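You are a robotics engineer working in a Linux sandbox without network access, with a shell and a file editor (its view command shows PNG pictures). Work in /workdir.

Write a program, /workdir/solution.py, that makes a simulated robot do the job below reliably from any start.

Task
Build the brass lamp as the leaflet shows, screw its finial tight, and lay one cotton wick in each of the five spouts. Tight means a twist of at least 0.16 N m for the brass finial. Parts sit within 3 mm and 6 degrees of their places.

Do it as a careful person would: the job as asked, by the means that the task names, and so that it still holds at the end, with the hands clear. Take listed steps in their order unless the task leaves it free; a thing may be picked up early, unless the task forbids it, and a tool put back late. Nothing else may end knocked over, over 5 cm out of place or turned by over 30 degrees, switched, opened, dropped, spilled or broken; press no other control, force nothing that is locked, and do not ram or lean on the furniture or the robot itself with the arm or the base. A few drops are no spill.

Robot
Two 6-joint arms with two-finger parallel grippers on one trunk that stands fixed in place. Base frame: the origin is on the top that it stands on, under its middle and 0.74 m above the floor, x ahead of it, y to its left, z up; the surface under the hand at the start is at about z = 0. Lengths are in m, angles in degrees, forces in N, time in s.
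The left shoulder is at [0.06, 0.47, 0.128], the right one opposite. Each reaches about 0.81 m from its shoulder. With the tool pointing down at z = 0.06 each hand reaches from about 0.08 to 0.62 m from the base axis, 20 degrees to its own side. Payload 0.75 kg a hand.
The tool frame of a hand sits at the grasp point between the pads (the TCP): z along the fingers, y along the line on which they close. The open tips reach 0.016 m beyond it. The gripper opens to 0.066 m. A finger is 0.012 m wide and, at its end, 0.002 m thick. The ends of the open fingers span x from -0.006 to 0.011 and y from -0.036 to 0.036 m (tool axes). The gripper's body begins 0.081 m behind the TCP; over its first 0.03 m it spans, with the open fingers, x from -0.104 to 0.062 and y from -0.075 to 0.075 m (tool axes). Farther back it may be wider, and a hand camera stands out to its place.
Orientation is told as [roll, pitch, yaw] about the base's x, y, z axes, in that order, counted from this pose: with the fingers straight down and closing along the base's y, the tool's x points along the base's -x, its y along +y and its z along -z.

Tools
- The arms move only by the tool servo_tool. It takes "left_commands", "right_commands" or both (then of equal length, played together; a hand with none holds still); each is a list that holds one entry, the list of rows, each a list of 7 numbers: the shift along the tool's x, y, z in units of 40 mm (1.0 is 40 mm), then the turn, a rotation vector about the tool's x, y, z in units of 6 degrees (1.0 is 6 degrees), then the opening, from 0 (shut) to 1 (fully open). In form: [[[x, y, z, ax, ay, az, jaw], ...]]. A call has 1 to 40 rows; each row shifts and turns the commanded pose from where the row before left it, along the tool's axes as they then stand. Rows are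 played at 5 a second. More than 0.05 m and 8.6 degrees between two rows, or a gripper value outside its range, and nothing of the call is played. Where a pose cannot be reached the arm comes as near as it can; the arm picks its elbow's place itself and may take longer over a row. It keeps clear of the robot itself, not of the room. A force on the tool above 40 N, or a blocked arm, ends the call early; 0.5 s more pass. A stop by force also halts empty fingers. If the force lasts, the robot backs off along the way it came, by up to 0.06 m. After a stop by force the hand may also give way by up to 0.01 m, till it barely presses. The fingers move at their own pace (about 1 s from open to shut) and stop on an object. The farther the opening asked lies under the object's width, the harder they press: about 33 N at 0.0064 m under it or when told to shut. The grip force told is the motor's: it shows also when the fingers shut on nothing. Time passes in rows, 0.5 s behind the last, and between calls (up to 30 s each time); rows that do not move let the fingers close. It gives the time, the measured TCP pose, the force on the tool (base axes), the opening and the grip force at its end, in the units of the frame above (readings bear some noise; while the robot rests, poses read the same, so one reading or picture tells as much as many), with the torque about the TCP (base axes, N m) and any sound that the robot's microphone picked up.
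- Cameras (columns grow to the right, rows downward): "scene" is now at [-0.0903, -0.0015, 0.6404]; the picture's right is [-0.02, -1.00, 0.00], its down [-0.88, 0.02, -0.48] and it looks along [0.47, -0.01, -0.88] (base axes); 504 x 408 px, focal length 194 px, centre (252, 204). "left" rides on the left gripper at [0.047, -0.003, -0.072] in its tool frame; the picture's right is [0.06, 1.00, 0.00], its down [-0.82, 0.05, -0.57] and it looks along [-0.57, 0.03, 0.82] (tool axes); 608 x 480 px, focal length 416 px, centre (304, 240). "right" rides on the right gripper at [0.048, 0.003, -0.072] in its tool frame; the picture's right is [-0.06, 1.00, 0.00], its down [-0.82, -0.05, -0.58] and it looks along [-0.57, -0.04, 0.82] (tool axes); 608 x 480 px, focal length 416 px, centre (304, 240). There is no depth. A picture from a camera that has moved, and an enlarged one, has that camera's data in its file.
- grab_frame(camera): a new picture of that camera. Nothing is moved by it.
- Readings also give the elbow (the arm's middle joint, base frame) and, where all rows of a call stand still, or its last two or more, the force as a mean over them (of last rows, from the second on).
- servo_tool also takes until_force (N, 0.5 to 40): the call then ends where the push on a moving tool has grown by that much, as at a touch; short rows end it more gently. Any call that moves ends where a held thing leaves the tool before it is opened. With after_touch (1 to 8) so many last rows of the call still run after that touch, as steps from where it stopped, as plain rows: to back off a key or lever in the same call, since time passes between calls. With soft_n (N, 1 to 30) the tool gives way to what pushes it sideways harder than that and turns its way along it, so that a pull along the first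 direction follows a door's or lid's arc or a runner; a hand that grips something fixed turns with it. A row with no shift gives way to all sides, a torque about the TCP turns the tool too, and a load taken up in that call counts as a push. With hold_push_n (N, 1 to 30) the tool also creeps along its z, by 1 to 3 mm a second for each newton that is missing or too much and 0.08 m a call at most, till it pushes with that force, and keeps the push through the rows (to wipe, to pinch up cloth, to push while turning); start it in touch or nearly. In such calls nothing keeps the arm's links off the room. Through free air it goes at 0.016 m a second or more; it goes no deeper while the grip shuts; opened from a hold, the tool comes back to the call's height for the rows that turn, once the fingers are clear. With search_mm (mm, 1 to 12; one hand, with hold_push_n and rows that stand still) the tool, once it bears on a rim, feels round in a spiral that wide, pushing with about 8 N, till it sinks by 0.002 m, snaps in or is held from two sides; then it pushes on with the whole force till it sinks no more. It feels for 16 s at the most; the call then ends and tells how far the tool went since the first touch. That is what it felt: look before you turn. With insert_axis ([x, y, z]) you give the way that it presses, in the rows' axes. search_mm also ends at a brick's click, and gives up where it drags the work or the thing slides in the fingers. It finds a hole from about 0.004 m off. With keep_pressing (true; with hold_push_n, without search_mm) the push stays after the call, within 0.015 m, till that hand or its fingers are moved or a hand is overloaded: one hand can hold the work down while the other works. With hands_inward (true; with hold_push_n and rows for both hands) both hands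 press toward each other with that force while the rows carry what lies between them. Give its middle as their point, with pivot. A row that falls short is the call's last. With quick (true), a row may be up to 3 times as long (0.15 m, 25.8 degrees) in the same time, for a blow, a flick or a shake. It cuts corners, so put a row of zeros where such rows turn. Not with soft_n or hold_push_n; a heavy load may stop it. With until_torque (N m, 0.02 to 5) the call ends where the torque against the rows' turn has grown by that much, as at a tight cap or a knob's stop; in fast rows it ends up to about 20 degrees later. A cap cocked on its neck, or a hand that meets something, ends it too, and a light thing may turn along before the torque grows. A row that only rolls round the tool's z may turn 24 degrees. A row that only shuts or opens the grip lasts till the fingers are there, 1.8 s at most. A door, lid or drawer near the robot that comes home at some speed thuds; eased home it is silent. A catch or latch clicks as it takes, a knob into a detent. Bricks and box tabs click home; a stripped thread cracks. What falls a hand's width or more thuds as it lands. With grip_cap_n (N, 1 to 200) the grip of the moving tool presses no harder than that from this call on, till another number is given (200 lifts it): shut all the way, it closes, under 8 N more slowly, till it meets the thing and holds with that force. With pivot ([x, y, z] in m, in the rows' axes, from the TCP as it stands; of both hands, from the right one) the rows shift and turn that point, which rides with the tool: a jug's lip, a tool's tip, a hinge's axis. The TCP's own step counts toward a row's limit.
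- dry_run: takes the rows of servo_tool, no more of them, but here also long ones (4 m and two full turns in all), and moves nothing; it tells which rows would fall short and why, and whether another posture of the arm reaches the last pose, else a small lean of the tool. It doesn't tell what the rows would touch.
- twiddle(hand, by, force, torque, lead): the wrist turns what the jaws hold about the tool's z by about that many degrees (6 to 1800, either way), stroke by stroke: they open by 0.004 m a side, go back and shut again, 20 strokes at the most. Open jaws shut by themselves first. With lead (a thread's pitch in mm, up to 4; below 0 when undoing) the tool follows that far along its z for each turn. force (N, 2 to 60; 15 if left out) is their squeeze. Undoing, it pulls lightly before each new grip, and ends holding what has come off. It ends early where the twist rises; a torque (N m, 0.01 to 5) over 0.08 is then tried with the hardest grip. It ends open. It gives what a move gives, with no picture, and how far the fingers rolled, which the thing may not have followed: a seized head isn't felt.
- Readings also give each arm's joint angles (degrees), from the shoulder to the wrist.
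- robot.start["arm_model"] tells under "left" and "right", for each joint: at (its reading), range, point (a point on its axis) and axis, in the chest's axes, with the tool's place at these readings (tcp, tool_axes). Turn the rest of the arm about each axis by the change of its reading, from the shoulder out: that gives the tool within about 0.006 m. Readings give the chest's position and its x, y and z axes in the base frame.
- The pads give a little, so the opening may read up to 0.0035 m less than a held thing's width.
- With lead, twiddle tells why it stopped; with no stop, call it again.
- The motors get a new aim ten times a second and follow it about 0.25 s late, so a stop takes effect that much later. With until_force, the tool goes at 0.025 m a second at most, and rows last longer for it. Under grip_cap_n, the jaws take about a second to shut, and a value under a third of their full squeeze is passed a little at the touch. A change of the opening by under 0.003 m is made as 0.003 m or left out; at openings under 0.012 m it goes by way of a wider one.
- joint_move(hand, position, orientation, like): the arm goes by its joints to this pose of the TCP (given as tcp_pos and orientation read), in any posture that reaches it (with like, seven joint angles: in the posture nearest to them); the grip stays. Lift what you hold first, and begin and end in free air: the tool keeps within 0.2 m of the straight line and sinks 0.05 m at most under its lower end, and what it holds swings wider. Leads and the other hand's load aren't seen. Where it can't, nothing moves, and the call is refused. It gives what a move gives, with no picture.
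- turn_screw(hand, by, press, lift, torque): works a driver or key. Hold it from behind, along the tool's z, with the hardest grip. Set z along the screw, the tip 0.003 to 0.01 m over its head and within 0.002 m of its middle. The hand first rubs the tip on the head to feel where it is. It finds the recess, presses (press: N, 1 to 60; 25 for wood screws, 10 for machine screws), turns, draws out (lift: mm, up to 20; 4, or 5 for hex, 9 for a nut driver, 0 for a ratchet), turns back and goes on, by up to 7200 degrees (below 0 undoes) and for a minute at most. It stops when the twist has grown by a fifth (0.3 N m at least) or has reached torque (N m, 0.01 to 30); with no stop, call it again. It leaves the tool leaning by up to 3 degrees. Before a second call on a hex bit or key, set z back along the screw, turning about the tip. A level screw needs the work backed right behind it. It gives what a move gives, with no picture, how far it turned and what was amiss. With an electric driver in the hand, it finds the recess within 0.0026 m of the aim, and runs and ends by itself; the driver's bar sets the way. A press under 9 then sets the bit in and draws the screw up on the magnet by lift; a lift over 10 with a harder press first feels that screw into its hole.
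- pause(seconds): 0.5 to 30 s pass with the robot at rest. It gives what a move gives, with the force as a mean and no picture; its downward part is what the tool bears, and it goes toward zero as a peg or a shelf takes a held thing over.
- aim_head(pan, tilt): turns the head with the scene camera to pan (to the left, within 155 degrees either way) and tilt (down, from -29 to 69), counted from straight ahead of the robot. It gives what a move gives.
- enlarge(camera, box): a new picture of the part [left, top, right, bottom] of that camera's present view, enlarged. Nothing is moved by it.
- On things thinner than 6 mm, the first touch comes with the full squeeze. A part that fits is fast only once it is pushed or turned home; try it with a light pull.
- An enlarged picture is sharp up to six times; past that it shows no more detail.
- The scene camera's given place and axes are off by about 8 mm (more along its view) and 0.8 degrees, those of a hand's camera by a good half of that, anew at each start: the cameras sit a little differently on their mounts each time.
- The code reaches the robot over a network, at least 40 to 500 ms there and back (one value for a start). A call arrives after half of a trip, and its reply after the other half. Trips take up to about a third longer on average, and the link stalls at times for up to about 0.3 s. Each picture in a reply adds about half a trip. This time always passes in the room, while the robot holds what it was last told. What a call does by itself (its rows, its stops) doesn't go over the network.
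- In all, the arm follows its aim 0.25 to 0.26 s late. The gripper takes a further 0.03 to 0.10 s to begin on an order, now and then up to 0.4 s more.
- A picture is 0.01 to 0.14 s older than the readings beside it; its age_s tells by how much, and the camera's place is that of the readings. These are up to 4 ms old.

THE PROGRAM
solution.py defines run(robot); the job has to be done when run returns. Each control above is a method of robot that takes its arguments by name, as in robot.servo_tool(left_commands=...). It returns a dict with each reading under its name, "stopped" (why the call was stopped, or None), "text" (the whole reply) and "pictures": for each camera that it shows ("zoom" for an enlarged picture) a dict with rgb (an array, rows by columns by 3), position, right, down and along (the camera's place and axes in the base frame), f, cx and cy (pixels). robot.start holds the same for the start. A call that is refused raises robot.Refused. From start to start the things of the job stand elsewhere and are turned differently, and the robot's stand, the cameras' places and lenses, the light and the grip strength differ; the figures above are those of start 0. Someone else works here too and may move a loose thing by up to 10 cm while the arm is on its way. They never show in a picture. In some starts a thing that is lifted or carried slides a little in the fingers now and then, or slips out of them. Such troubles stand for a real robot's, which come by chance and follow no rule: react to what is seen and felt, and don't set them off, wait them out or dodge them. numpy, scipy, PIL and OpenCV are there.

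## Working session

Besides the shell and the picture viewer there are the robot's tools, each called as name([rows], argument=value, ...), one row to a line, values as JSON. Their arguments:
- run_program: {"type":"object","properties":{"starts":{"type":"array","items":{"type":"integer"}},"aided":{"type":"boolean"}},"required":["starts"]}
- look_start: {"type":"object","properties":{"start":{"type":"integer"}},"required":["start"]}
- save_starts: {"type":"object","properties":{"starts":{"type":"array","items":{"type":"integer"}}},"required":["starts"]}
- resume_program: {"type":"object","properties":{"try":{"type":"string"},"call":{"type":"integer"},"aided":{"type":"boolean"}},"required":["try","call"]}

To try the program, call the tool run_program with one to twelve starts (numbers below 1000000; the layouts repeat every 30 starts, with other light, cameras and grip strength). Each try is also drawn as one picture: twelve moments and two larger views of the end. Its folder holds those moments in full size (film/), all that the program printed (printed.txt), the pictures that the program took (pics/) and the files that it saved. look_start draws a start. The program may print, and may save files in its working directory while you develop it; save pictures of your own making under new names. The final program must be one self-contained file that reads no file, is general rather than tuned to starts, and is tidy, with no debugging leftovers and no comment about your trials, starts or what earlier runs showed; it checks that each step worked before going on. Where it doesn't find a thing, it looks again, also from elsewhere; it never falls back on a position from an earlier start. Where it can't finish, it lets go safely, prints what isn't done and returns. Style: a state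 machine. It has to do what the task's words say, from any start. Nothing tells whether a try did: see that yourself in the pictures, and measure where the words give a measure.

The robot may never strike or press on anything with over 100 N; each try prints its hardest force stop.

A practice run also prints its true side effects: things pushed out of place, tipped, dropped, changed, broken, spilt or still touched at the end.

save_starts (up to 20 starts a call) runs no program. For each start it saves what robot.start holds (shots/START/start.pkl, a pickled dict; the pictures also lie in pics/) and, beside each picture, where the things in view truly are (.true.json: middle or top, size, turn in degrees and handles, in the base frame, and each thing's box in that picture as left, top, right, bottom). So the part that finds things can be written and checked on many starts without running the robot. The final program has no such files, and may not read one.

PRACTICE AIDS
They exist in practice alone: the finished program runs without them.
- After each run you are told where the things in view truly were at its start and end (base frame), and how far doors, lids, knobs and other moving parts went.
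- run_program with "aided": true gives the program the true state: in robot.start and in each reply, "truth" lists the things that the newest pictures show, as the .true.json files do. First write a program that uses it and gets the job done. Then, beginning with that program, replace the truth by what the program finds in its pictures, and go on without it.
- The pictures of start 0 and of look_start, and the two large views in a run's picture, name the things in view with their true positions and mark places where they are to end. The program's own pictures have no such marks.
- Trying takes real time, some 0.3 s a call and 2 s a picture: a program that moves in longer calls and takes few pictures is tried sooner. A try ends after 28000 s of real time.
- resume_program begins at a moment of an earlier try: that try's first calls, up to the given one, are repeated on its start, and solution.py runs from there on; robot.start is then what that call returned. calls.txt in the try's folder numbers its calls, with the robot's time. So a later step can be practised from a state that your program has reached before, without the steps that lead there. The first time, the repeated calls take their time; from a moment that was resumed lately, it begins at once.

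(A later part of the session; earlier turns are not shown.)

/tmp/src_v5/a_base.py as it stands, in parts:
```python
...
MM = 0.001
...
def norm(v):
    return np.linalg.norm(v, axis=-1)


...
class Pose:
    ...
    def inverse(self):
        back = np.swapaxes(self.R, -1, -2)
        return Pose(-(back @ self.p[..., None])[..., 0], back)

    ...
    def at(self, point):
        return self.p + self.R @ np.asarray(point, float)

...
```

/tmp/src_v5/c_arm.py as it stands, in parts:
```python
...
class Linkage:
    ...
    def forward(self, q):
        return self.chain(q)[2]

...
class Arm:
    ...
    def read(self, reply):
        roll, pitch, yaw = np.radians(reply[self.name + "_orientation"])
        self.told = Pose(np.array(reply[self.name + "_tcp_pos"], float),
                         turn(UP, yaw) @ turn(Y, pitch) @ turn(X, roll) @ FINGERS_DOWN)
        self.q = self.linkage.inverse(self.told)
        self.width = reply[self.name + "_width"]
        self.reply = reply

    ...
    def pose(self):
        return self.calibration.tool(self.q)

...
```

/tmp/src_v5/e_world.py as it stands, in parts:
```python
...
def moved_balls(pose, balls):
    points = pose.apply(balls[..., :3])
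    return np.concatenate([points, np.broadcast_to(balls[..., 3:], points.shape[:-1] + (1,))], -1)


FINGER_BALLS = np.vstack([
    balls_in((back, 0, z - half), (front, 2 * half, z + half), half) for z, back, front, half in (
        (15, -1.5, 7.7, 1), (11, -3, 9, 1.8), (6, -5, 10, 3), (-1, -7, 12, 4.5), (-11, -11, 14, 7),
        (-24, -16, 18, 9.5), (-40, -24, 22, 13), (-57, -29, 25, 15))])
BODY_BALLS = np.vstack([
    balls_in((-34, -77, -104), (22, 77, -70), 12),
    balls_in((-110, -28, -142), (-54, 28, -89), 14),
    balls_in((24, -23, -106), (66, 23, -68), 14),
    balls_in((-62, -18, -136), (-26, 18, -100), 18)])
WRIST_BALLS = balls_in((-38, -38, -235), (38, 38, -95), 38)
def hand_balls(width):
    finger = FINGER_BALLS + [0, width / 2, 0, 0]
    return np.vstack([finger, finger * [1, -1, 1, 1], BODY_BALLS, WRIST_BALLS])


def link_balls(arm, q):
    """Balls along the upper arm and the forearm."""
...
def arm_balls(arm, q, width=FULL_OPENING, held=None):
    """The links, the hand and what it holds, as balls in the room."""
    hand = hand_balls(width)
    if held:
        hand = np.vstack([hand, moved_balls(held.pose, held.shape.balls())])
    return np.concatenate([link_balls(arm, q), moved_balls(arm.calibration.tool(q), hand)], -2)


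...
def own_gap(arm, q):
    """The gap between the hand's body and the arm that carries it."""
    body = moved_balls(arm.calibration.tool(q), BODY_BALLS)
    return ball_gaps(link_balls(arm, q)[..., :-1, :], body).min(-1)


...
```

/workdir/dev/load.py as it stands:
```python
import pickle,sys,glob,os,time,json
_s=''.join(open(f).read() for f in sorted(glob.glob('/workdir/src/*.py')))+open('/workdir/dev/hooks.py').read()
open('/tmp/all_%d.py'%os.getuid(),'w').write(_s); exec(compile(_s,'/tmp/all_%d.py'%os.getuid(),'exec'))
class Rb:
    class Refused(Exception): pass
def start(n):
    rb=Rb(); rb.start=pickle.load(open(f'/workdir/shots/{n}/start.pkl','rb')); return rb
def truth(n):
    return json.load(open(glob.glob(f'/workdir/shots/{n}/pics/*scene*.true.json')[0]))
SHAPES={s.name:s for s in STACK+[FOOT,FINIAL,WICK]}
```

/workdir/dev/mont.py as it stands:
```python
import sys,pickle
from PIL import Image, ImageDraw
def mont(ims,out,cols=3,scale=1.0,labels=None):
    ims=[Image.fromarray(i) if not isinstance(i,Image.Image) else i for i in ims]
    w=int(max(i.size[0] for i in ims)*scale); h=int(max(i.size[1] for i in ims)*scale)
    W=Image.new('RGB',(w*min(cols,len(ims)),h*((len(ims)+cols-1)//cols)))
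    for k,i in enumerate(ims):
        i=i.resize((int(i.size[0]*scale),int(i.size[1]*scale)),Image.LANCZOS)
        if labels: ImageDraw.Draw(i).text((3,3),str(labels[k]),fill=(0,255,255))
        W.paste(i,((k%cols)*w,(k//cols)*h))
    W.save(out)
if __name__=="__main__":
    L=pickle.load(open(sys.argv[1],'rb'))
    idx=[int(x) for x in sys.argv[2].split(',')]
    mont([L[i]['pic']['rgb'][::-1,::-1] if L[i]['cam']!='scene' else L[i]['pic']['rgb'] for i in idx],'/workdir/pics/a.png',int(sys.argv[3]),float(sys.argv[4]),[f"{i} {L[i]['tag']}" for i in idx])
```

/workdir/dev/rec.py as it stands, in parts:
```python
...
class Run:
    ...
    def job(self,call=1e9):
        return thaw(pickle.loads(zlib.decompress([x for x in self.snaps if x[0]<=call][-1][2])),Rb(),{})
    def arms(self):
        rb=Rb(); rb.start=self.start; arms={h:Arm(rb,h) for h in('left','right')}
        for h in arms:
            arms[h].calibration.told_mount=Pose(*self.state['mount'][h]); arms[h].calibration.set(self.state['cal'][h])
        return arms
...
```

```bash
cd /workdir; cat src/d_shapes.py
```

```text
# ---------------------------------------------------------------------------- the parts

def crease_edge(inner, outer):
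    return is_brass(inner) * is_brass(outer)


def box_distance(points, middle, half):
    beyond = np.abs(points - middle) - half
    return norm(np.maximum(beyond, 0)) + np.minimum(beyond.max(-1), 0)


def rod_distance(points, start, end):
    span = end - start
    share = np.clip(np.sum((points - start) * span, -1) / (np.sum(span ** 2, -1) + 1e-12), 0, 1)
    return norm(points - start - share[..., None] * span)


class Shape:
    """A turned part, given by its profile (radius and height in mm) from the bottom up.

    grips pairs each height at which the fingers may hold it with how far their tips pass
    the axis; holes are the radii of the bore in its bottom and top face; hollow continues
    the profile inward from the top rim. The fingers press with at most squeeze (N), open by
    play to let it go, and draw back by withdrawal.
    """
    CELL, BORDER = 0.5 * MM, 30 * MM

    def __init__(self, name, mass, profile, grips=(), holes=(3.6, 3.6), hollow=(),
                 squeeze=200, play=16, withdrawal=45):
        self.name, self.mass, self.squeeze = name, mass, squeeze
        self.play, self.withdrawal = play * MM, withdrawal * MM
        self.profile, self.grips, self.holes = (np.array(v) * MM for v in (profile, grips, holes))
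        self.radius, self.height = self.profile.max(0)
        self.middle = UP * self.height / 2
        self.reversible = np.allclose(self.profile[::-1] * [1, -1] + [0, self.height], self.profile)
        section = np.vstack([self.profile[0] * [0, 1], self.profile, self.profile[-1] * [0, 1]])
        self.normals = unit(np.diff(section, axis=0)[:, ::-1] * [1, -1])
        if hollow:
            section = np.vstack([section[:-1], np.array(hollow) * MM])
        self.floor = section[-1, 1]
        size = (np.array([self.height + self.BORDER, self.radius]) + self.BORDER) / self.CELL
        solid = np.zeros(size.astype(int), np.uint8)
        cv2.fillPoly(solid, [np.int32((section + [0, self.BORDER]) / self.CELL * 16)], 1, shift=4)
        self.field = self.CELL * (ndimage.distance_transform_edt(1 - solid)
                                  - ndimage.distance_transform_edt(solid) + solid)
        self.rests = self.resting_tilts(solid)

    def resting_tilts(self, solid):
        """The tilts of the axis at which the part lies still on a level top."""
        rows, columns = np.nonzero(solid)
        balance = np.array([0, np.average(rows, weights=columns) * self.CELL - self.BORDER])
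        corners = np.vstack([self.profile, self.profile * [-1, 1]])
        hull = corners[cv2.convexHull(np.float32(corners / MM), returnPoints=False)[:, 0]]
        tilts = set()
        for a, b in zip(hull, np.roll(hull, -1, 0)):
            along = unit(b - a)
            if -1 * MM < (balance - a) @ along < norm(b - a) + 1 * MM and norm(b - a) > 5.5 * MM:
                tilt = math.acos(along[0])
                tilts.add(round(min(tilt, math.pi - tilt) if self.reversible else tilt, 2))
        return np.array(sorted(tilts))

    def resting_axes(self):
        for tilt in self.rests:
            lying = 0.1 < tilt < math.pi - 0.1
            for yaw in range(0, 360, 15) if lying else [0]:
                yield turn(UP, yaw * DEG) @ turn(Y, tilt)

    def radius_at(self, height):
        return np.interp(height, self.profile[:, 1], self.profile[:, 0])

    def rings(self, count=24):
        around = heading(np.arange(count) * 2 * math.pi / count)
        return self.profile[:, :1, None] * around + self.profile[:, 1:, None] * UP

    def distance(self, points):
        """Signed distance of points, given in the part's own axes, from its surface."""
        cell = np.stack([points[..., 2] + self.BORDER, np.hypot(points[..., 0], points[..., 1])], -1)
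        cell /= self.CELL
        inside = np.clip(cell, 0, np.array(self.field.shape) - 1)
        index = np.rint(inside).astype(int)
        return self.field[index[..., 0], index[..., 1]] + self.CELL * norm(cell - inside)

    def against_background(self, eye, points, normals):
        """Which outline points have none of the part just outside them, seen from the eye."""
        points = points + 0.7 * MM * normals
        reach = max(2 * self.radius, self.height)
        steps = np.arange(-reach, reach, 2 * MM)[:, None]
        probes = points[:, None] + unit(points - eye)[:, None] * steps
        return self.distance(probes).min(1) > 0.1 * MM

    def silhouette(self, eye):
        facing = math.atan2(eye[1], eye[0])
        around = heading(facing + np.arange(0.5, 72) * 5 * DEG)
        points, tangents, outward = [], [], []
        for i, (radius, height) in enumerate(self.profile):
            circle = radius * around + height * UP
            faces = self.normals[i:i + 2, :1, None] * around + self.normals[i:i + 2, 1:, None] * UP
            rim = np.prod(np.sum(faces * (eye - circle), -1), 0) < 0
            rim[::2] &= radius > 18 * MM
            points.append(circle[rim])
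            tangents.append(np.cross(UP, around[rim]))
            outward.append(faces.sum(0)[rim])
        for a, b, (out, up) in zip(self.profile, self.profile[1:], self.normals[1:]):
            cosine = (out * a[0] - up * (eye[2] - a[1])) / (out * norm(eye[:2]) + 1e-12)
            count = round(norm(b - a) / (2 * MM))
            for side in (-1, 1) if abs(cosine) < 1 and count else ():
                radial = heading(facing + side * math.acos(cosine))
                plane = np.array([radial, UP])
                points.append((a + np.outer((np.arange(count) + 0.5) / count, b - a)) @ plane)
                tangents.append(np.tile((b - a) @ plane, (count, 1)))
                outward.append(np.tile([out, up] @ plane, (count, 1)))
        points, tangents, outward = map(np.vstack, (points, tangents, outward))
        return points, sight_normals(eye, points, tangents, outward)

    def face_edges(self, eye):
        """The bore and the near rim of the end face that is turned toward the eye."""
        around = heading(math.atan2(eye[1], eye[0]) + np.arange(-11.5, 12) * 15 * DEG)
        for end, (radius, height), hole in zip((0, -1), self.profile[[0, -1]], self.holes):
            height = self.floor if end else height
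            if hole and unit(eye - height * UP)[2] * self.normals[end, 1] > 0.15:
                circles = [(hole, around, hole_edge)]
                if radius < 0.03 and self.normals[end] @ self.normals[1 if end == 0 else -2] < 0.8:
                    circles.append((radius, around[7:17], crease_edge))
                for size, radial, judge in circles:
                    points = size * radial + height * UP
                    if self.distance(points + 4 * MM * unit(eye - points)).min() > 0:
                        yield points, sight_normals(eye, points, np.cross(UP, radial), radial), judge

    def outline(self, picture, pose, edge=brass_edge):
        eye = pose.inverse().at(picture.pose.p)
        points, normals = self.silhouette(eye)
        free = self.against_background(eye, points, normals)
        for points, normals, judge in [(points[free], normals[free], edge), *self.face_edges(eye)]:
            yield pose.apply(points), normals @ pose.R.T, judge

    def stacked_outline(self, picture, pose):
        return self.outline(picture, pose, stacked_edge)

    def lumps(self):
        """Point sets whose convex hulls make up the part."""
        rings = self.rings()
        return [rings[i:i + 2].reshape(-1, 3) for i in range(len(rings) - 1)]

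    def paint(self, picture, pose, canvas, zoom=1.0, corner=0.0):
        for lump in self.lumps():
            pixels = (picture.project(pose.apply(lump)) - corner) * zoom
            cv2.fillConvexPoly(canvas, cv2.convexHull(np.int32(pixels * 8)), 1, shift=3)
        return canvas

    def balls(self):
        """A coarse cover of the part, for carrying it clear of other things."""
        points = np.vstack([self.rings(10).reshape(-1, 3) * [share, share, 1] for share in (0.4, 1)])
        return np.column_stack([points, np.full(len(points), self.radius / 4)])

    def grasps(self, tilts):
        """Tool poses in the part's axes for these tilts (degrees), and the fingers' width."""
        for height, overshoot in self.grips:
            for tilt in tilts:
                axes = tool_axes(0.0, tilt * DEG)
                yield (Pose(height * UP - axes @ (FINGERTIP - overshoot * UP), axes),
                       2 * self.radius_at(height))

    def spins(self):
        """The turns about its axis that leave the part looking the same."""
        return np.arange(0, 360, 10) * DEG


class Dish(Shape):
    """The oil dish: a bowl with five spouts, which is held by its slanting wall."""
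    SPOUT_AXES = turn(UP, np.arange(5) * 72 * DEG)
    # One side of a spout: root and tip of its upper edge, tip and root of its lower edge.
    SPOUT = np.array([[57.3, 8, 24.8], [68.6, 6.6, 22.7], [68.8, 6.6, 18.4], [55, 8, 16]]) * MM
    BOWL = np.array([(54.2, 25), (50, 13)])
    WALL, WALL_SLANT = np.array([54.3, 0, 20.5]) * MM, 23 * DEG

    def resting_axes(self):
        return (turn(UP, yaw * DEG) @ turn(Y, tilt) for tilt in (0, math.pi) for yaw in range(0, 72, 6))

    def distance(self, points):
        radius = np.hypot(points[..., 0], points[..., 1])
        angle = wrap(5 * np.arctan2(points[..., 1], points[..., 0])) / 5
        short = 69 * MM - radius * np.cos(angle)
        spout = np.maximum.reduce([
            np.abs(radius * np.sin(angle)) - 6.6 * MM - 0.12 * short, -short, short - 16 * MM,
            points[..., 2] - 22.7 * MM - 0.19 * short, 18.4 * MM - 0.176 * short - points[..., 2]])
        return np.minimum(super().distance(points), spout)

    def silhouette(self, eye):
        groups = [super().silhouette(eye)]
        left, right = self.SPOUT, self.SPOUT * [1, -1, 1]
        edges = [(side[a], side[b]) for side in (left, right) for a, b in ((0, 1), (2, 3))]
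        for axes in self.SPOUT_AXES:
            middle = axes @ (left.mean(0) * [1, 0, 1])
            for a, b in np.array(edges + [(left[2], right[2])]) @ axes.T:
                points = a + np.outer(np.linspace(0.15, 0.85, 4), b - a)
                groups.append((points, sight_normals(eye, points, b - a, points - middle)))
        return map(np.vstack, zip(*groups))

    def bowl_outline(self, picture, pose):
        """The silhouette, and both edges of the dark inner wall, which glare doesn't reach."""
        yield next(self.outline(picture, pose, shiny_edge))
        eye = pose.inverse().at(picture.pose.p)
        angles = (np.arange(5)[:, None] * 72 + np.arange(12, 61, 3)).ravel() * DEG
        for (radius, height), judge in zip(self.BOWL * MM, (wall_top_edge, wall_foot_edge)):
            radial = heading(angles)
            points = radius * radial + height * UP
            probes = points[:, None] + unit(eye - points)[:, None] * np.arange(3, 40, 2)[:, None] * MM
            wall_shows = np.sum((eye - points) * (0.37 * UP - 0.93 * radial), 1) > 0.05 * norm(eye - points)
            seen = wall_shows & (self.distance(probes).min(1) > 0)
            normals = sight_normals(eye, points, np.cross(UP, radial), radial)
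            yield pose.apply(points[seen]), normals[seen] @ pose.R.T, judge

    def lumps(self):
        spout = np.vstack([self.SPOUT, self.SPOUT * [1, -1, 1]])
        return super().lumps() + [spout @ axes.T for axes in self.SPOUT_AXES]

    def grasps(self, tilts):
        for between in (29 * DEG, 43 * DEG):
            wall = Pose.upright(np.zeros(3), between) @ Pose(self.WALL, turn(Y, self.WALL_SLANT))
            for tilt in tilts:
                for yaw in (-90 * DEG, 90 * DEG) if abs(tilt) < 42 else ():
                    axes = tool_axes(yaw, tilt * DEG)
                    yield wall @ Pose(-axes @ (FINGERTIP - 4 * MM * UP), axes), 4 * MM

    def spins(self):
        return np.arange(5) * 72 * DEG


FOOT = Shape("foot", 1.0, [(66, 0), (66, 5), (60.5, 6.5), (60, 11), (45, 18), (28, 28), (28, 32)],
             holes=(0, 0))
BELL = Shape("bell piece", 0.1, [(26, 0), (26, 3), (24.4, 9.6), (21.4, 16), (17, 21), (12.6, 25),
                                 (14, 28.5), (13.2, 32)], [(31.5, 6)])
LARGE_COLLAR = Shape("large collar", 0.1, [(13, 0), (26.3, 2), (27, 3), (27, 8), (26.3, 9), (13, 11)],
                     [(8, 5)])
VASE = Shape("vase piece", 0.1, [(11, 0), (15.5, 6), (17.3, 13), (14.5, 22), (10.7, 31), (11, 38),
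                                 (12, 45)], [(42, 8)])
SMALL_COLLAR = Shape("small collar", 0.05, [(11, 0), (19.3, 2), (20, 3), (20, 8), (19.3, 9), (11, 11)],
                     [(8, 5)])
BEAD = Shape("stem bead", 0.05, [(10, 0), (14.2, 5), (15, 10), (14.2, 15), (10, 20)], [(11, 7)])
FLARED = Shape("flared piece", 0.05, [(13, 0), (13, 8), (22, 20), (22, 25)], [(22.5, 8)])
DISH = Dish("oil dish", 0.2, [(13, 0), (13, 4), (44, 8), (51, 11), (55, 17.5), (58, 25)],
            hollow=[*Dish.BOWL.tolist(), (49, 12), (0, 12)])
SLEEVE = Shape("top sleeve", 0.03, [(10, 0), (11.5, 2.5), (11.5, 15.5), (10, 18)], [(11, 6)])
FINIAL = Shape("finial", 0.08, [(11.8, 0), (11.8, 16), (7, 16.1), (7, 18.5), (10.3, 23.5), (11.7, 28),
                                (9.8, 34.5), (6.3, 44), (0.9, 62)], [(11, 5), (28, 5)], holes=(3, 0))
WICK = Shape("wick", 0.0, [(3.2, 0), (3.2, 52)], [(21.5, 3.8), (19.5, 2.3)], holes=(0, 0),
             squeeze=15, play=8, withdrawal=30)

STACK = [BELL, LARGE_COLLAR, VASE, SMALL_COLLAR, BEAD, FLARED, DISH, SLEEVE]
SEATS = dict(zip(STACK + [FINIAL], BOARD_TOP + np.cumsum([part.floor for part in [FOOT] + STACK])))
ROD_RADIUS, ROD_TOP = 3 * MM, BOARD_TOP + 0.217
THREAD_RADIUS, THREAD_LENGTH, PITCH = 2.75 * MM, 11 * MM, 1 * MM
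THREAD_START = ROD_TOP - 5 * MM  # the finial sinks this far before its thread takes
WICK_SEATS = Pose(np.zeros(3), Dish.SPOUT_AXES) @ Pose(np.array([20, 0, 15.2]) * MM, turn(Y, 80 * DEG))
```

```bash
cd /workdir; cat > /tmp/g1.py <<'EOF'
import pickle,glob,sys,re,collections
seen=collections.Counter()
for f in sorted(glob.glob('/workdir/runs/01[5-9]_*/rec.pkl')):
    d=pickle.load(open(f,'rb'))
    for i,(n,a,r) in enumerate(d['record']):
        if isinstance(r,str):
            if r!='replayed': print(f.split('/')[-2],i+1,n,r[:200])
            continue
        for l in r.get('text','').split('\n'):
            k=re.sub(r'[-\d.]+','#',l)[:50]
            k=re.sub(r'left|right','H',k)
            seen[k]+=1
            if 'reach' in l or 'short' in l: print(f.split('/')[-2],i+1,n,l[:330])
for k,v in seen.most_common(): print(v,k)
EOF
python /tmp/g1.py
```

```text
016_start1 65 servo_tool left hand out of reach, approached as far as the arm can: row 2 (row 2: the arm would meet the other arm; short by 0.004 m and 0.0 degrees)
016_start4 64 servo_tool left hand out of reach, approached as far as the arm can: row 4 (row 4: the arm would meet the other arm; short by 0.004 m and 0.0 degrees)
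016_start4 65 servo_tool left hand out of reach, approached as far as the arm can: row 1 (row 1: the arm would meet the other arm; short by 0.009 m and 1.0 degrees)
016_start5 327 servo_tool right hand out of reach, approached as far as the arm can: row 6 (row 6: the arm would meet the robot's body; short by 0.004 m and 2.0 degrees)
017_start42 64 servo_tool left hand out of reach, approached as far as the arm can: row 4 (row 4: the arm would meet the other arm; short by 0.006 m and 0.0 degrees)
27618 H_tcp_pos: [#, #, #]
27618 H_orientation: [#, #, #]
27618 H_contact_force: [#, #, #]
27618 H_moment: [#, #, #]
27618 H_width: #
27618 H_grip_force: #
27618 H_joint angles: [#, #, #, #, #, #, #]
27618 H_elbow: [#, #, #]
13809 time: #
13809 chest position: [#, #, #]
13809 chest axes: [[#, #, #], [#, #, #], [#, #, #]]
13809 head pan, tilt: [#, #]
10828 H_mean force: [#, #, #]
7908 H joints allow a turn about the tool's z of: [#
4834 H joints allow a turn about the tool's z of: [
3508 # times; it has an f, cx and cy of its own
976 taken
278 stopped in row # (H hand): the torque grew by 
164 stops so far: #, the hardest at # N
127 stopped in row # (H hand): the torque grew by t
11 stopped in row # (H hand): the held thing H 
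4 stopped in row # (H hand): the held thing H
4 H hand out of reach, approached as far as the a
2 stopped in row # (H hand): the force on the too
2 heard: thud
1 H hand out of reach, approached as far as the 
```

```bash
cd /workdir; cat > dev/t52.py <<'EOF'
exec(open('/workdir/dev/rec.py').read().split("if __name__")[0])
def told(arm, reply):
    arm.read(reply)
cases=[('016_start1',65),('016_start4',64),('016_start4',65),('016_start5',327),('017_start42',64)]
for tag,call in cases:
    r=Run(tag); job=r.job(call)
    rep=r.record[call-1][2]
    for a in job.arms.values(): a.read(rep)
    L,R=job.arms['left'],job.arms['right']
    print(tag,call,[s[1] for s in r.snaps if s[0]<=call][-1],job.plan.part.shape.name,job.plan.arm.name)
    bl,br=arm_balls(L,L.q,L.width),arm_balls(R,R.q,R.width)
    d=norm(bl[:,None,:3]-br[None,:,:3])-bl[:,None,3]-br[None,:,3]
    i,j=np.unravel_index(d.argmin(),d.shape)
    nl=len(link_balls(L,L.q)); 
    print('  gap %.1f'%(d.min()/MM),i-nl,j-nl,len(FINGER_BALLS)*2,len(BODY_BALLS),len(WRIST_BALLS),'tool-frame',L.pose.inverse().at(bl[i,:3])/MM,R.pose.inverse().at(br[j,:3])/MM)
    # nominal
    def nominal(a):
        return moved_balls(a.linkage.forward(a.q),hand_balls(a.width))
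    nl_,nr_=nominal(L),nominal(R)
    d=norm(nl_[:,None,:3]-nr_[None,:,:3])-nl_[:,None,3]-nr_[None,:,3]
    i,j=np.unravel_index(d.argmin(),d.shape)
    print('  nominal gap %.1f'%(d.min()/MM),L.told.inverse().at(nl_[i,:3])/MM,R.told.inverse().at(nr_[j,:3])/MM)
    print('  q',np.degrees(L.q),np.degrees(R.q),'own',own_gap(L,L.q)/MM,own_gap(R,R.q)/MM)
    print('  offsets',np.degrees(L.calibration.offsets),np.degrees(R.calibration.offsets), L.calibration.values[6:9]/MM,R.calibration.values[6:9]/MM)
EOF
python dev/t52.py
```

```text
016_start1 65 thread bell piece left
  gap 14.3 137 0 52 84 2 tool-frame [   0.   -0. -133.] [-0.5 34.  15. ]
  nominal gap 6.9 [  -0.   -0. -197.] [ -6.5  42.5 -24. ]
  q [ -82.37   20.03   85.27   50.59   89.61 -110.39] [ 82.24 -11.2  109.31 -35.46  32.4   41.72] own 40.25510302389084 83.62530008694125
  offsets [-0.03  0.43 -0.03  2.81  1.08  1.43] [-0.39  0.25 -0.53  4.4   1.82 -2.31] [ -6.66 -16.26  -0.12] [  7.08 -18.95  -0.96]
016_start4 64 thread bell piece left
  gap 4.5 -1 22 52 84 2 tool-frame [  -0.     -0.   -199.81] [-11.    45.95 -40.  ]
  nominal gap -1.1 [   0.    0. -197.] [-11.    45.95 -40.  ]
  q [ -80.42   20.13   81.58   48.99   92.83 -103.1 ] [ 77.12  -6.18  98.51 -19.25  43.55  27.15] own 41.846920220557436 83.68328267234492
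  offsets [ 0.08 -0.15  0.23  0.41 -2.42 -2.44] [-0.25  0.46 -0.33  2.1   0.21 -3.24] [-29.57 -10.61   0.44] [-19.38 -12.97   1.08]
016_start4 65 thread bell piece left
  gap 4.5 -1 22 52 84 2 tool-frame [   0.     -0.   -199.81] [-11.    45.95 -40.  ]
  nominal gap -1.1 [   0.   -0. -197.] [-11.    45.95 -40.  ]
  q [ -80.41   20.14   81.62   48.99   92.8  -103.07] [ 77.09  -6.2   98.57 -19.15  43.47  26.99] own 41.875946202350846 83.70866861597146
  offsets [ 0.08 -0.15  0.23  0.41 -2.42 -2.44] [-0.25  0.46 -0.33  2.1   0.21 -3.24] [-29.57 -10.61   0.44] [-19.38 -12.97   1.08]
016_start5 327 pick finial right
  gap 239.3 26 120 52 84 2 tool-frame [ -0.5  -33.95  15.  ] [ -96.   14. -103.]
  nominal gap 236.1 [ -0.5  -33.95  15.  ] [ -96.   14. -103.]
  q [-33.55  24.94  48.35 -39.09  92.13  70.29] [ 92.65  60.55  42.62 -48.87 103.26 123.45] own 52.84268295848267 23.71347751797651
  offsets [-0.5   0.    0.35  1.44  1.63 -1.83] [-0.29  0.01  0.11 -0.26 -1.36  1.3 ] [16.18 -2.36  0.25] [-4.37 -1.78  1.59]
017_start42 64 thread bell piece left
  gap 10.9 137 0 52 84 2 tool-frame [   0.    0. -133.] [-0.5 34.  15. ]
  nominal gap 2.9 [   0.   -0. -133.] [-0.5 34.  15. ]
  q [ -78.58   35.39   62.31   56.84   93.98 -101.79] [ 66.7  -17.89 116.27 -11.87  26.84  10.86] own 40.71461388594048 85.65707457579137
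  offsets [ 0.07  0.32  0.57 -1.77 -0.45 -0.55] [-0.61  0.59  0.18  2.65  0.91  0.34] [8.24 8.8  2.33] [5.86 5.1  2.18]
```

```bash
cd /workdir; grep -h "held wick" runs/017_*/printed.txt | awk '{print}' | sed 's/^\[[^]]*\] //' | sort -k4,4n -k3,3n | head -70; cat src/b_picture.py
```

```text
held wick 0.00 7 [0. 0. 0.]
held wick 0.08 7 [-0.01  0.    0.51]
held wick 0.10 7 [-0.26  0.01  7.13]
held wick 0.10 7 [-0.3   0.01  8.17]
held wick 0.17 7 [-0.    0.    0.01]
held wick 0.22 7 [ 0.02 -0.   -0.51]
held wick 0.43 7 [-0.05  0.    1.87]
held wick 0.49 7 [-0.08 -0.01  2.11]
held wick 1.00 7 [-0.36  0.01  9.44]
held wick 0.18 8 [-0.03 -0.   -0.02]
held wick 0.33 9 [-0.47  0.02 11.7 ]
held wick 0.83 9 [-0.65  0.02 12.31]
held wick 0.70 10 [ 0.27 -0.02 -0.06]
held wick 0.82 10 [-0.36  0.01  0.02]
held wick 0.56 11 [ 0.24  0.02 -0.06]
held wick 0.17 14 [-0.16  0.02  1.8 ]
held wick 0.22 14 [ 0.07  0.   -2.57]
held wick 0.28 14 [ 0.  -0.   0.1]
held wick 0.28 14 [-0.05 -0.   -1.06]
held wick 0.33 14 [ 0.07 -0.    0.62]
held wick 0.35 14 [ 0.    0.   -0.23]
held wick 0.35 14 [0.01 0.   0.43]
held wick 0.37 14 [ 0.   -0.    0.74]
held wick 0.43 14 [ 0.01 -0.   -1.24]
held wick 0.43 14 [ 0.02 -0.    0.07]
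held wick 0.43 14 [0.51 0.02 2.19]
held wick 0.45 14 [ 0.06 -0.   -0.51]
held wick 0.45 14 [ 0.11 -0.   -1.26]
held wick 0.46 14 [-0.97  0.04  0.08]
held wick 0.46 14 [0.02 0.   0.1 ]
held wick 0.50 14 [ 0.   -0.   -0.13]
held wick 0.51 14 [ 0.01 -0.    0.16]
held wick 0.51 14 [-0.51 -0.05  2.18]
held wick 0.51 14 [-1.17 -0.01  0.92]
held wick 0.52 14 [ 0.48 -0.   -0.18]
held wick 0.52 14 [ 0.51 -0.02  0.04]
held wick 0.52 14 [0.13 0.01 0.61]
held wick 0.57 14 [-0.72  0.02 13.25]
held wick 0.58 14 [-0.24 -0.02 -0.77]
held wick 0.63 14 [-0.56  0.05 -0.84]
held wick 0.63 14 [0.04 0.01 2.5 ]
held wick 0.64 14 [-0.47 -0.    0.17]
held wick 0.64 14 [-0.82 -0.04  1.68]
held wick 0.65 14 [0.41 0.03 0.38]
held wick 0.66 14 [-0.11 -0.   -0.51]
held wick 0.66 14 [0.12 0.   0.17]
held wick 0.67 14 [-0.41  0.   -1.03]
held wick 0.68 14 [-0.39 -0.02  1.11]
held wick 0.69 14 [ 0.22 -0.02 -0.04]
held wick 0.69 14 [-0.86 -0.04  1.1 ]
held wick 0.71 14 [ 0.19  0.   -0.17]
held wick 0.71 14 [-0.14 -0.01 -0.11]
held wick 0.72 14 [-0.84 -0.   -0.51]
held wick 0.73 14 [-0.06 -0.   -0.16]
held wick 0.76 14 [-0.35 -0.01 -0.39]
held wick 0.76 14 [1.03 0.   0.45]
held wick 0.77 14 [-0.22 -0.01 -0.63]
held wick 0.78 14 [-0.16 -0.01 -0.09]
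held wick 0.81 14 [-0.24 -0.02  1.32]
held wick 0.83 14 [-0.16 -0.01 -0.25]
held wick 0.85 14 [-0.08 -0.   -0.19]
held wick 0.88 14 [ 0.83 -0.05  1.53]
held wick 0.89 14 [ 1.01  0.   -0.57]
held wick 0.90 14 [-1.04  0.06 -0.17]
held wick 0.92 14 [-0.8   0.04  0.8 ]
held wick 0.99 14 [-0.15  0.   -0.22]
# ---------------------------------------------------------------------------- pictures

def ramp(value, low, high):
    return np.clip((value - low) / (high - low), 0, 1)


def redness(rgb):
    return np.log((rgb[..., 0] + 6) / (rgb[..., 1] + 6))


def yellowness(rgb):
    return np.log((rgb[..., 1] + 6) / (rgb[..., 2] + 6))


def is_brass(rgb):
    return ramp(yellowness(rgb), 0.3, 0.5)


def is_board(rgb):
    return ramp(redness(rgb), 0.26, 0.38) * ramp(yellowness(rgb), 0.45, 0.33)


def is_pale(rgb):
    return (ramp(rgb[..., 1], 45, 70) * ramp(redness(rgb), 0.3, 0.2)
            * ramp(yellowness(rgb), 0.5, 0.38))


def is_grey(rgb):
    return ramp(rgb[..., 1], 25, 45) * ramp(redness(rgb), 0.25, 0.15) * ramp(yellowness(rgb), 0.42, 0.25)


def cotton_edge(inner, outer):
    return is_grey(inner) * (1 - 0.8 * is_grey(outer))


def board_edge(inner, outer):
    return is_board(inner) * is_pale(outer)


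def finger_edge(inner, outer):
    inner, outer = inner.max(-1), outer.max(-1)
    return ramp(inner, 75, 55) * ramp(outer - inner, 15, 35)


def brass_edge(inner, outer):
    return (0.1 + 0.9 * is_brass(inner)) * (1 - 0.85 * is_brass(outer))


def stacked_edge(inner, outer):
    """The edge of a brass part that may have other brass behind it."""
    return (0.1 + 0.9 * is_brass(inner)) * (1 - 0.5 * is_brass(outer))


def shiny_edge(inner, outer):
    """The edge of brass that may be white with glare."""
    return (0.1 + 0.9 * np.maximum(is_brass(inner), ramp(inner[..., 1], 195, 220))) * (1 - 0.6 * is_brass(outer))


def wall_top_edge(inner, outer):
    return is_brass(inner) * ramp(outer[..., 1] / (inner[..., 1] + 4), 1.1, 1.4)


def wall_foot_edge(inner, outer):
    return wall_top_edge(outer, inner)


def hole_edge(inner, outer):
    return ramp(outer[..., 1] / (inner[..., 1] + 4), 1.2, 1.8) * ramp(yellowness(outer), 0.1, 0.3)


class Picture:
    """An image with its lens data and the camera's pose (axes: right, down, along)."""

    def __init__(self, data):
        self.rgb = cv2.GaussianBlur(np.asarray(data["rgb"], np.float32), (0, 0), 0.7)
        self.size = np.array(self.rgb.shape[1::-1])
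        self.f = data["f"]
        self.centre = np.array([data["cx"], data["cy"]]) - 0.5
        u, _, v = np.linalg.svd(np.column_stack([data["right"], data["down"], data["along"]]))
        self.told = Pose(np.array(data["position"], float), u @ v)
        self.pose = self.told

    def local(self, points):
        return (points - self.pose.p) @ self.pose.R

    def project(self, points):
        c = self.local(points)
        return self.centre + self.f * c[..., :2] / np.maximum(c[..., 2:], 1e-3)

    def ray(self, pixels):
        xy = (np.asarray(pixels, float) - self.centre) / self.f
        return unit(np.concatenate([xy, np.ones_like(xy[..., :1])], -1)) @ self.pose.R.T

    def on_level(self, pixels, z):
        """Where the rays through these pixels meet the height z."""
        ray = self.ray(pixels)
        return self.pose.p + ray * (z - self.pose.p[2]) / np.minimum(ray[..., 2:], -1e-3)

    def shows(self, points, margin=3):
        pixels = self.project(points)
        return np.all((pixels > margin) & (pixels < self.size - 1 - margin), -1)

    def scale(self, point):
        """Pixels per metre at that point."""
        return self.f / max(self.local(point)[2], 0.01)

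    def sample(self, pixels):
        grid = np.asarray(pixels, np.float32)
        grid = grid.reshape(len(grid), -1, 2)
        colours = cv2.remap(self.rgb, grid[..., 0], grid[..., 1], cv2.INTER_LINEAR,
                            borderMode=cv2.BORDER_REPLICATE)
        return colours.reshape(np.shape(pixels)[:-1] + (3,))

    def across(self, points, normals):
        """Image directions across an outline, and pixels gained that way per metre moved."""
        c = self.local(points)
        direction = unit((normals @ self.pose.R)[:, :2])
        lean = -np.sum(direction * c[:, :2], -1, keepdims=True) / c[:, 2:]
        return direction, self.f / c[:, 2:] * np.hstack([direction, lean]) @ self.pose.R.T

    def edges(self, points, normals, judge, reach):
        """Offsets (pixels, outward) of the best colour step near each outline point."""
        steps = np.arange(-math.ceil(reach) - 3, math.ceil(reach) + 3.1, 0.5)
        direction, _ = self.across(points, normals)
        pixels = self.project(points)[:, None] + direction[:, None] * steps[:, None]
        strip = self.sample(pixels)
        logs = np.log(strip + 12)
        score = (np.minimum(norm(logs[:, 8:-4] - logs[:, 4:-8]), 1.5)
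                 * judge(strip[:, 1:-11], strip[:, 11:-1])
                 * np.all((pixels[:, 6:-6] > 3) & (pixels[:, 6:-6] < self.size - 4), -1))
        best = np.argmax(score * (1 - 0.4 * (steps[6:-6] / (reach + 1)) ** 2), 1)
        rows = np.arange(len(points))[:, None]
        window = best[:, None] + np.arange(1, 12)
        colours = strip[rows, window]
        slope = np.sum(np.diff(colours, axis=1) * unit(colours[:, 8] - colours[:, 2])[:, None], -1)
        slope = np.maximum(slope - 0.35 * slope.max(1, keepdims=True), 1e-6)
        offset = np.sum(slope * (steps[window[:, :-1]] + 0.25), 1) / slope.sum(1)
        return offset, ramp(score[rows[:, 0], best], 0.06, 0.25)


def sight_normals(eye, points, tangents, outward):
    """Outward normals of the planes through the eye and each piece of an edge."""
    normals = unit(np.cross(points - eye, tangents))
    return normals * np.sign(np.sum(normals * outward, -1, keepdims=True) + 1e-12)


@dataclass
class Fit:
    """A fitted pose, with the information that the pictures gave and how well they agree."""
    pose: Pose
    information: np.ndarray
    pull: np.ndarray
    support: float
    count: int


def fit_outline(outline, pictures, pose, prior, reaches, anchor=None, trust=40):
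    """Moves a model until its outline lies on the pictures' edges.

    outline(picture, pose) yields (points, normals, judge) groups. prior is a 6x6
    information matrix that ties the pose to anchor. reaches are the search widths, in
    pixels, of the successive rounds. A group counts as at most trust independent points.
    """
    anchor = anchor or pose
    for reach in reaches:
        slopes, offsets, weights, found = [np.zeros((0, 6))], [[]], [[]], [[]]
        for picture in pictures:
            for points, normals, judge in outline(picture, pose):
                seen = picture.shows(points)
                if seen.any():
                    points, normals = points[seen], normals[seen]
                    offset, strength = picture.edges(points, normals, judge, reach)
                    gain = picture.across(points, normals)[1]
                    slopes.append(np.hstack([gain, np.cross(points - pose.p, gain)]))
                    offsets.append(offset)
                    weights.append(strength * min(1, trust / len(points)) / 0.7 ** 2)
                    found.append(strength)
        slopes, offsets, weights, found = map(np.concatenate, (slopes, offsets, weights, found))
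        drift, step = anchor.minus(pose), np.zeros(6)
        for width in np.geomspace(reach, max(0.8, reach / 5), 5):
            agreed = weights / (1 + ((offsets - slopes @ step) / width) ** 2) ** 2
            information = slopes.T @ (agreed[:, None] * slopes)
            step = np.linalg.solve(information + prior,
                                   slopes.T @ (agreed * offsets) + prior @ drift)
        pose = pose.nudged(step)
    misses = offsets - slopes @ step
    close = found * ramp(np.abs(misses), 2.2, 1.0)
    return Fit(pose, information, slopes.T @ (agreed * misses),
               float(close.sum() / max(len(close), 1)), len(close))


def spread(shift, tilt):
    """A prior with these standard deviations of position and orientation."""
    return np.diag(np.concatenate([np.ones(3) / shift, np.ones(3) / tilt]) ** 2)


# ---------------------------------------------------------------------------- the board

BOARD_HALF = np.array([0.14, 0.29])
BOARD_TOP, BOARD_ROUNDING = 0.012, 0.0035
RAIL_TOP, RAIL_OFFSET, RAIL_HALF = 0.02, 0.017, np.array([0.003, 0.09, 0.02])


def board_outline(picture, board):
    eye = board.inverse().at(picture.pose.p)
    for side in (X, -X, Y, -Y):
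        along = np.cross(UP, side)
        depth, length = abs(side[:2] @ BOARD_HALF), abs(along[:2] @ BOARD_HALF)
        height = BOARD_ROUNDING if eye @ side > depth else BOARD_TOP - BOARD_ROUNDING
        points = (side * (depth - BOARD_ROUNDING) + UP * height
                  + np.outer(np.arange(-length + 0.01, length - 0.005, 0.006), along))
        points = points[unit(eye - points)[:, 2] > 0.36]
        normals = sight_normals(eye, points, along, side)
        yield board.apply(points + BOARD_ROUNDING * normals), normals @ board.R.T, board_edge


def find_board(picture):
    """The board's pose from the largest red area, or None."""
    red = ndimage.binary_opening(is_board(picture.rgb) > 0.5)
    rows, columns = np.nonzero(red)
    points = picture.on_level(np.column_stack([columns, rows]), BOARD_TOP)
    red[rows, columns] = norm(points - [0.3, 0, 0]) < 0.55
    labels, count = ndimage.label(red)
    if count == 0:
        return None
    rows, columns = np.nonzero(labels == np.argmax(np.bincount(labels.ravel())[1:]) + 1)
    points = picture.on_level(np.column_stack([columns, rows]), BOARD_TOP)[:, :2]
    middle, sides, angle = cv2.minAreaRect(points.astype(np.float32))
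    if np.abs(np.sort(sides) - 2 * BOARD_HALF).max() > 0.06:
        return None
    angle = angle * DEG + (math.pi / 2 if sides[0] > sides[1] else 0)
    return Pose.upright([*middle, 0], wrap(2 * angle) / 2)


def sight_board(picture, board, doubt, reaches):
    """Fits the board in a picture; doubt is that of the camera's place and direction."""
    about_camera = Pose(picture.pose.p, np.eye(3))
    offset = about_camera.inverse() @ board
    return fit_outline(lambda picture, pose: board_outline(picture, pose @ offset), [picture],
                       about_camera, spread(*doubt), reaches, trust=12)


def corrected_camera(picture, fit):
    """The camera pose at which the fitted model would be where it truly is."""
    return Pose(picture.pose.p, np.eye(3)) @ fit.pose.inverse() @ picture.pose
```

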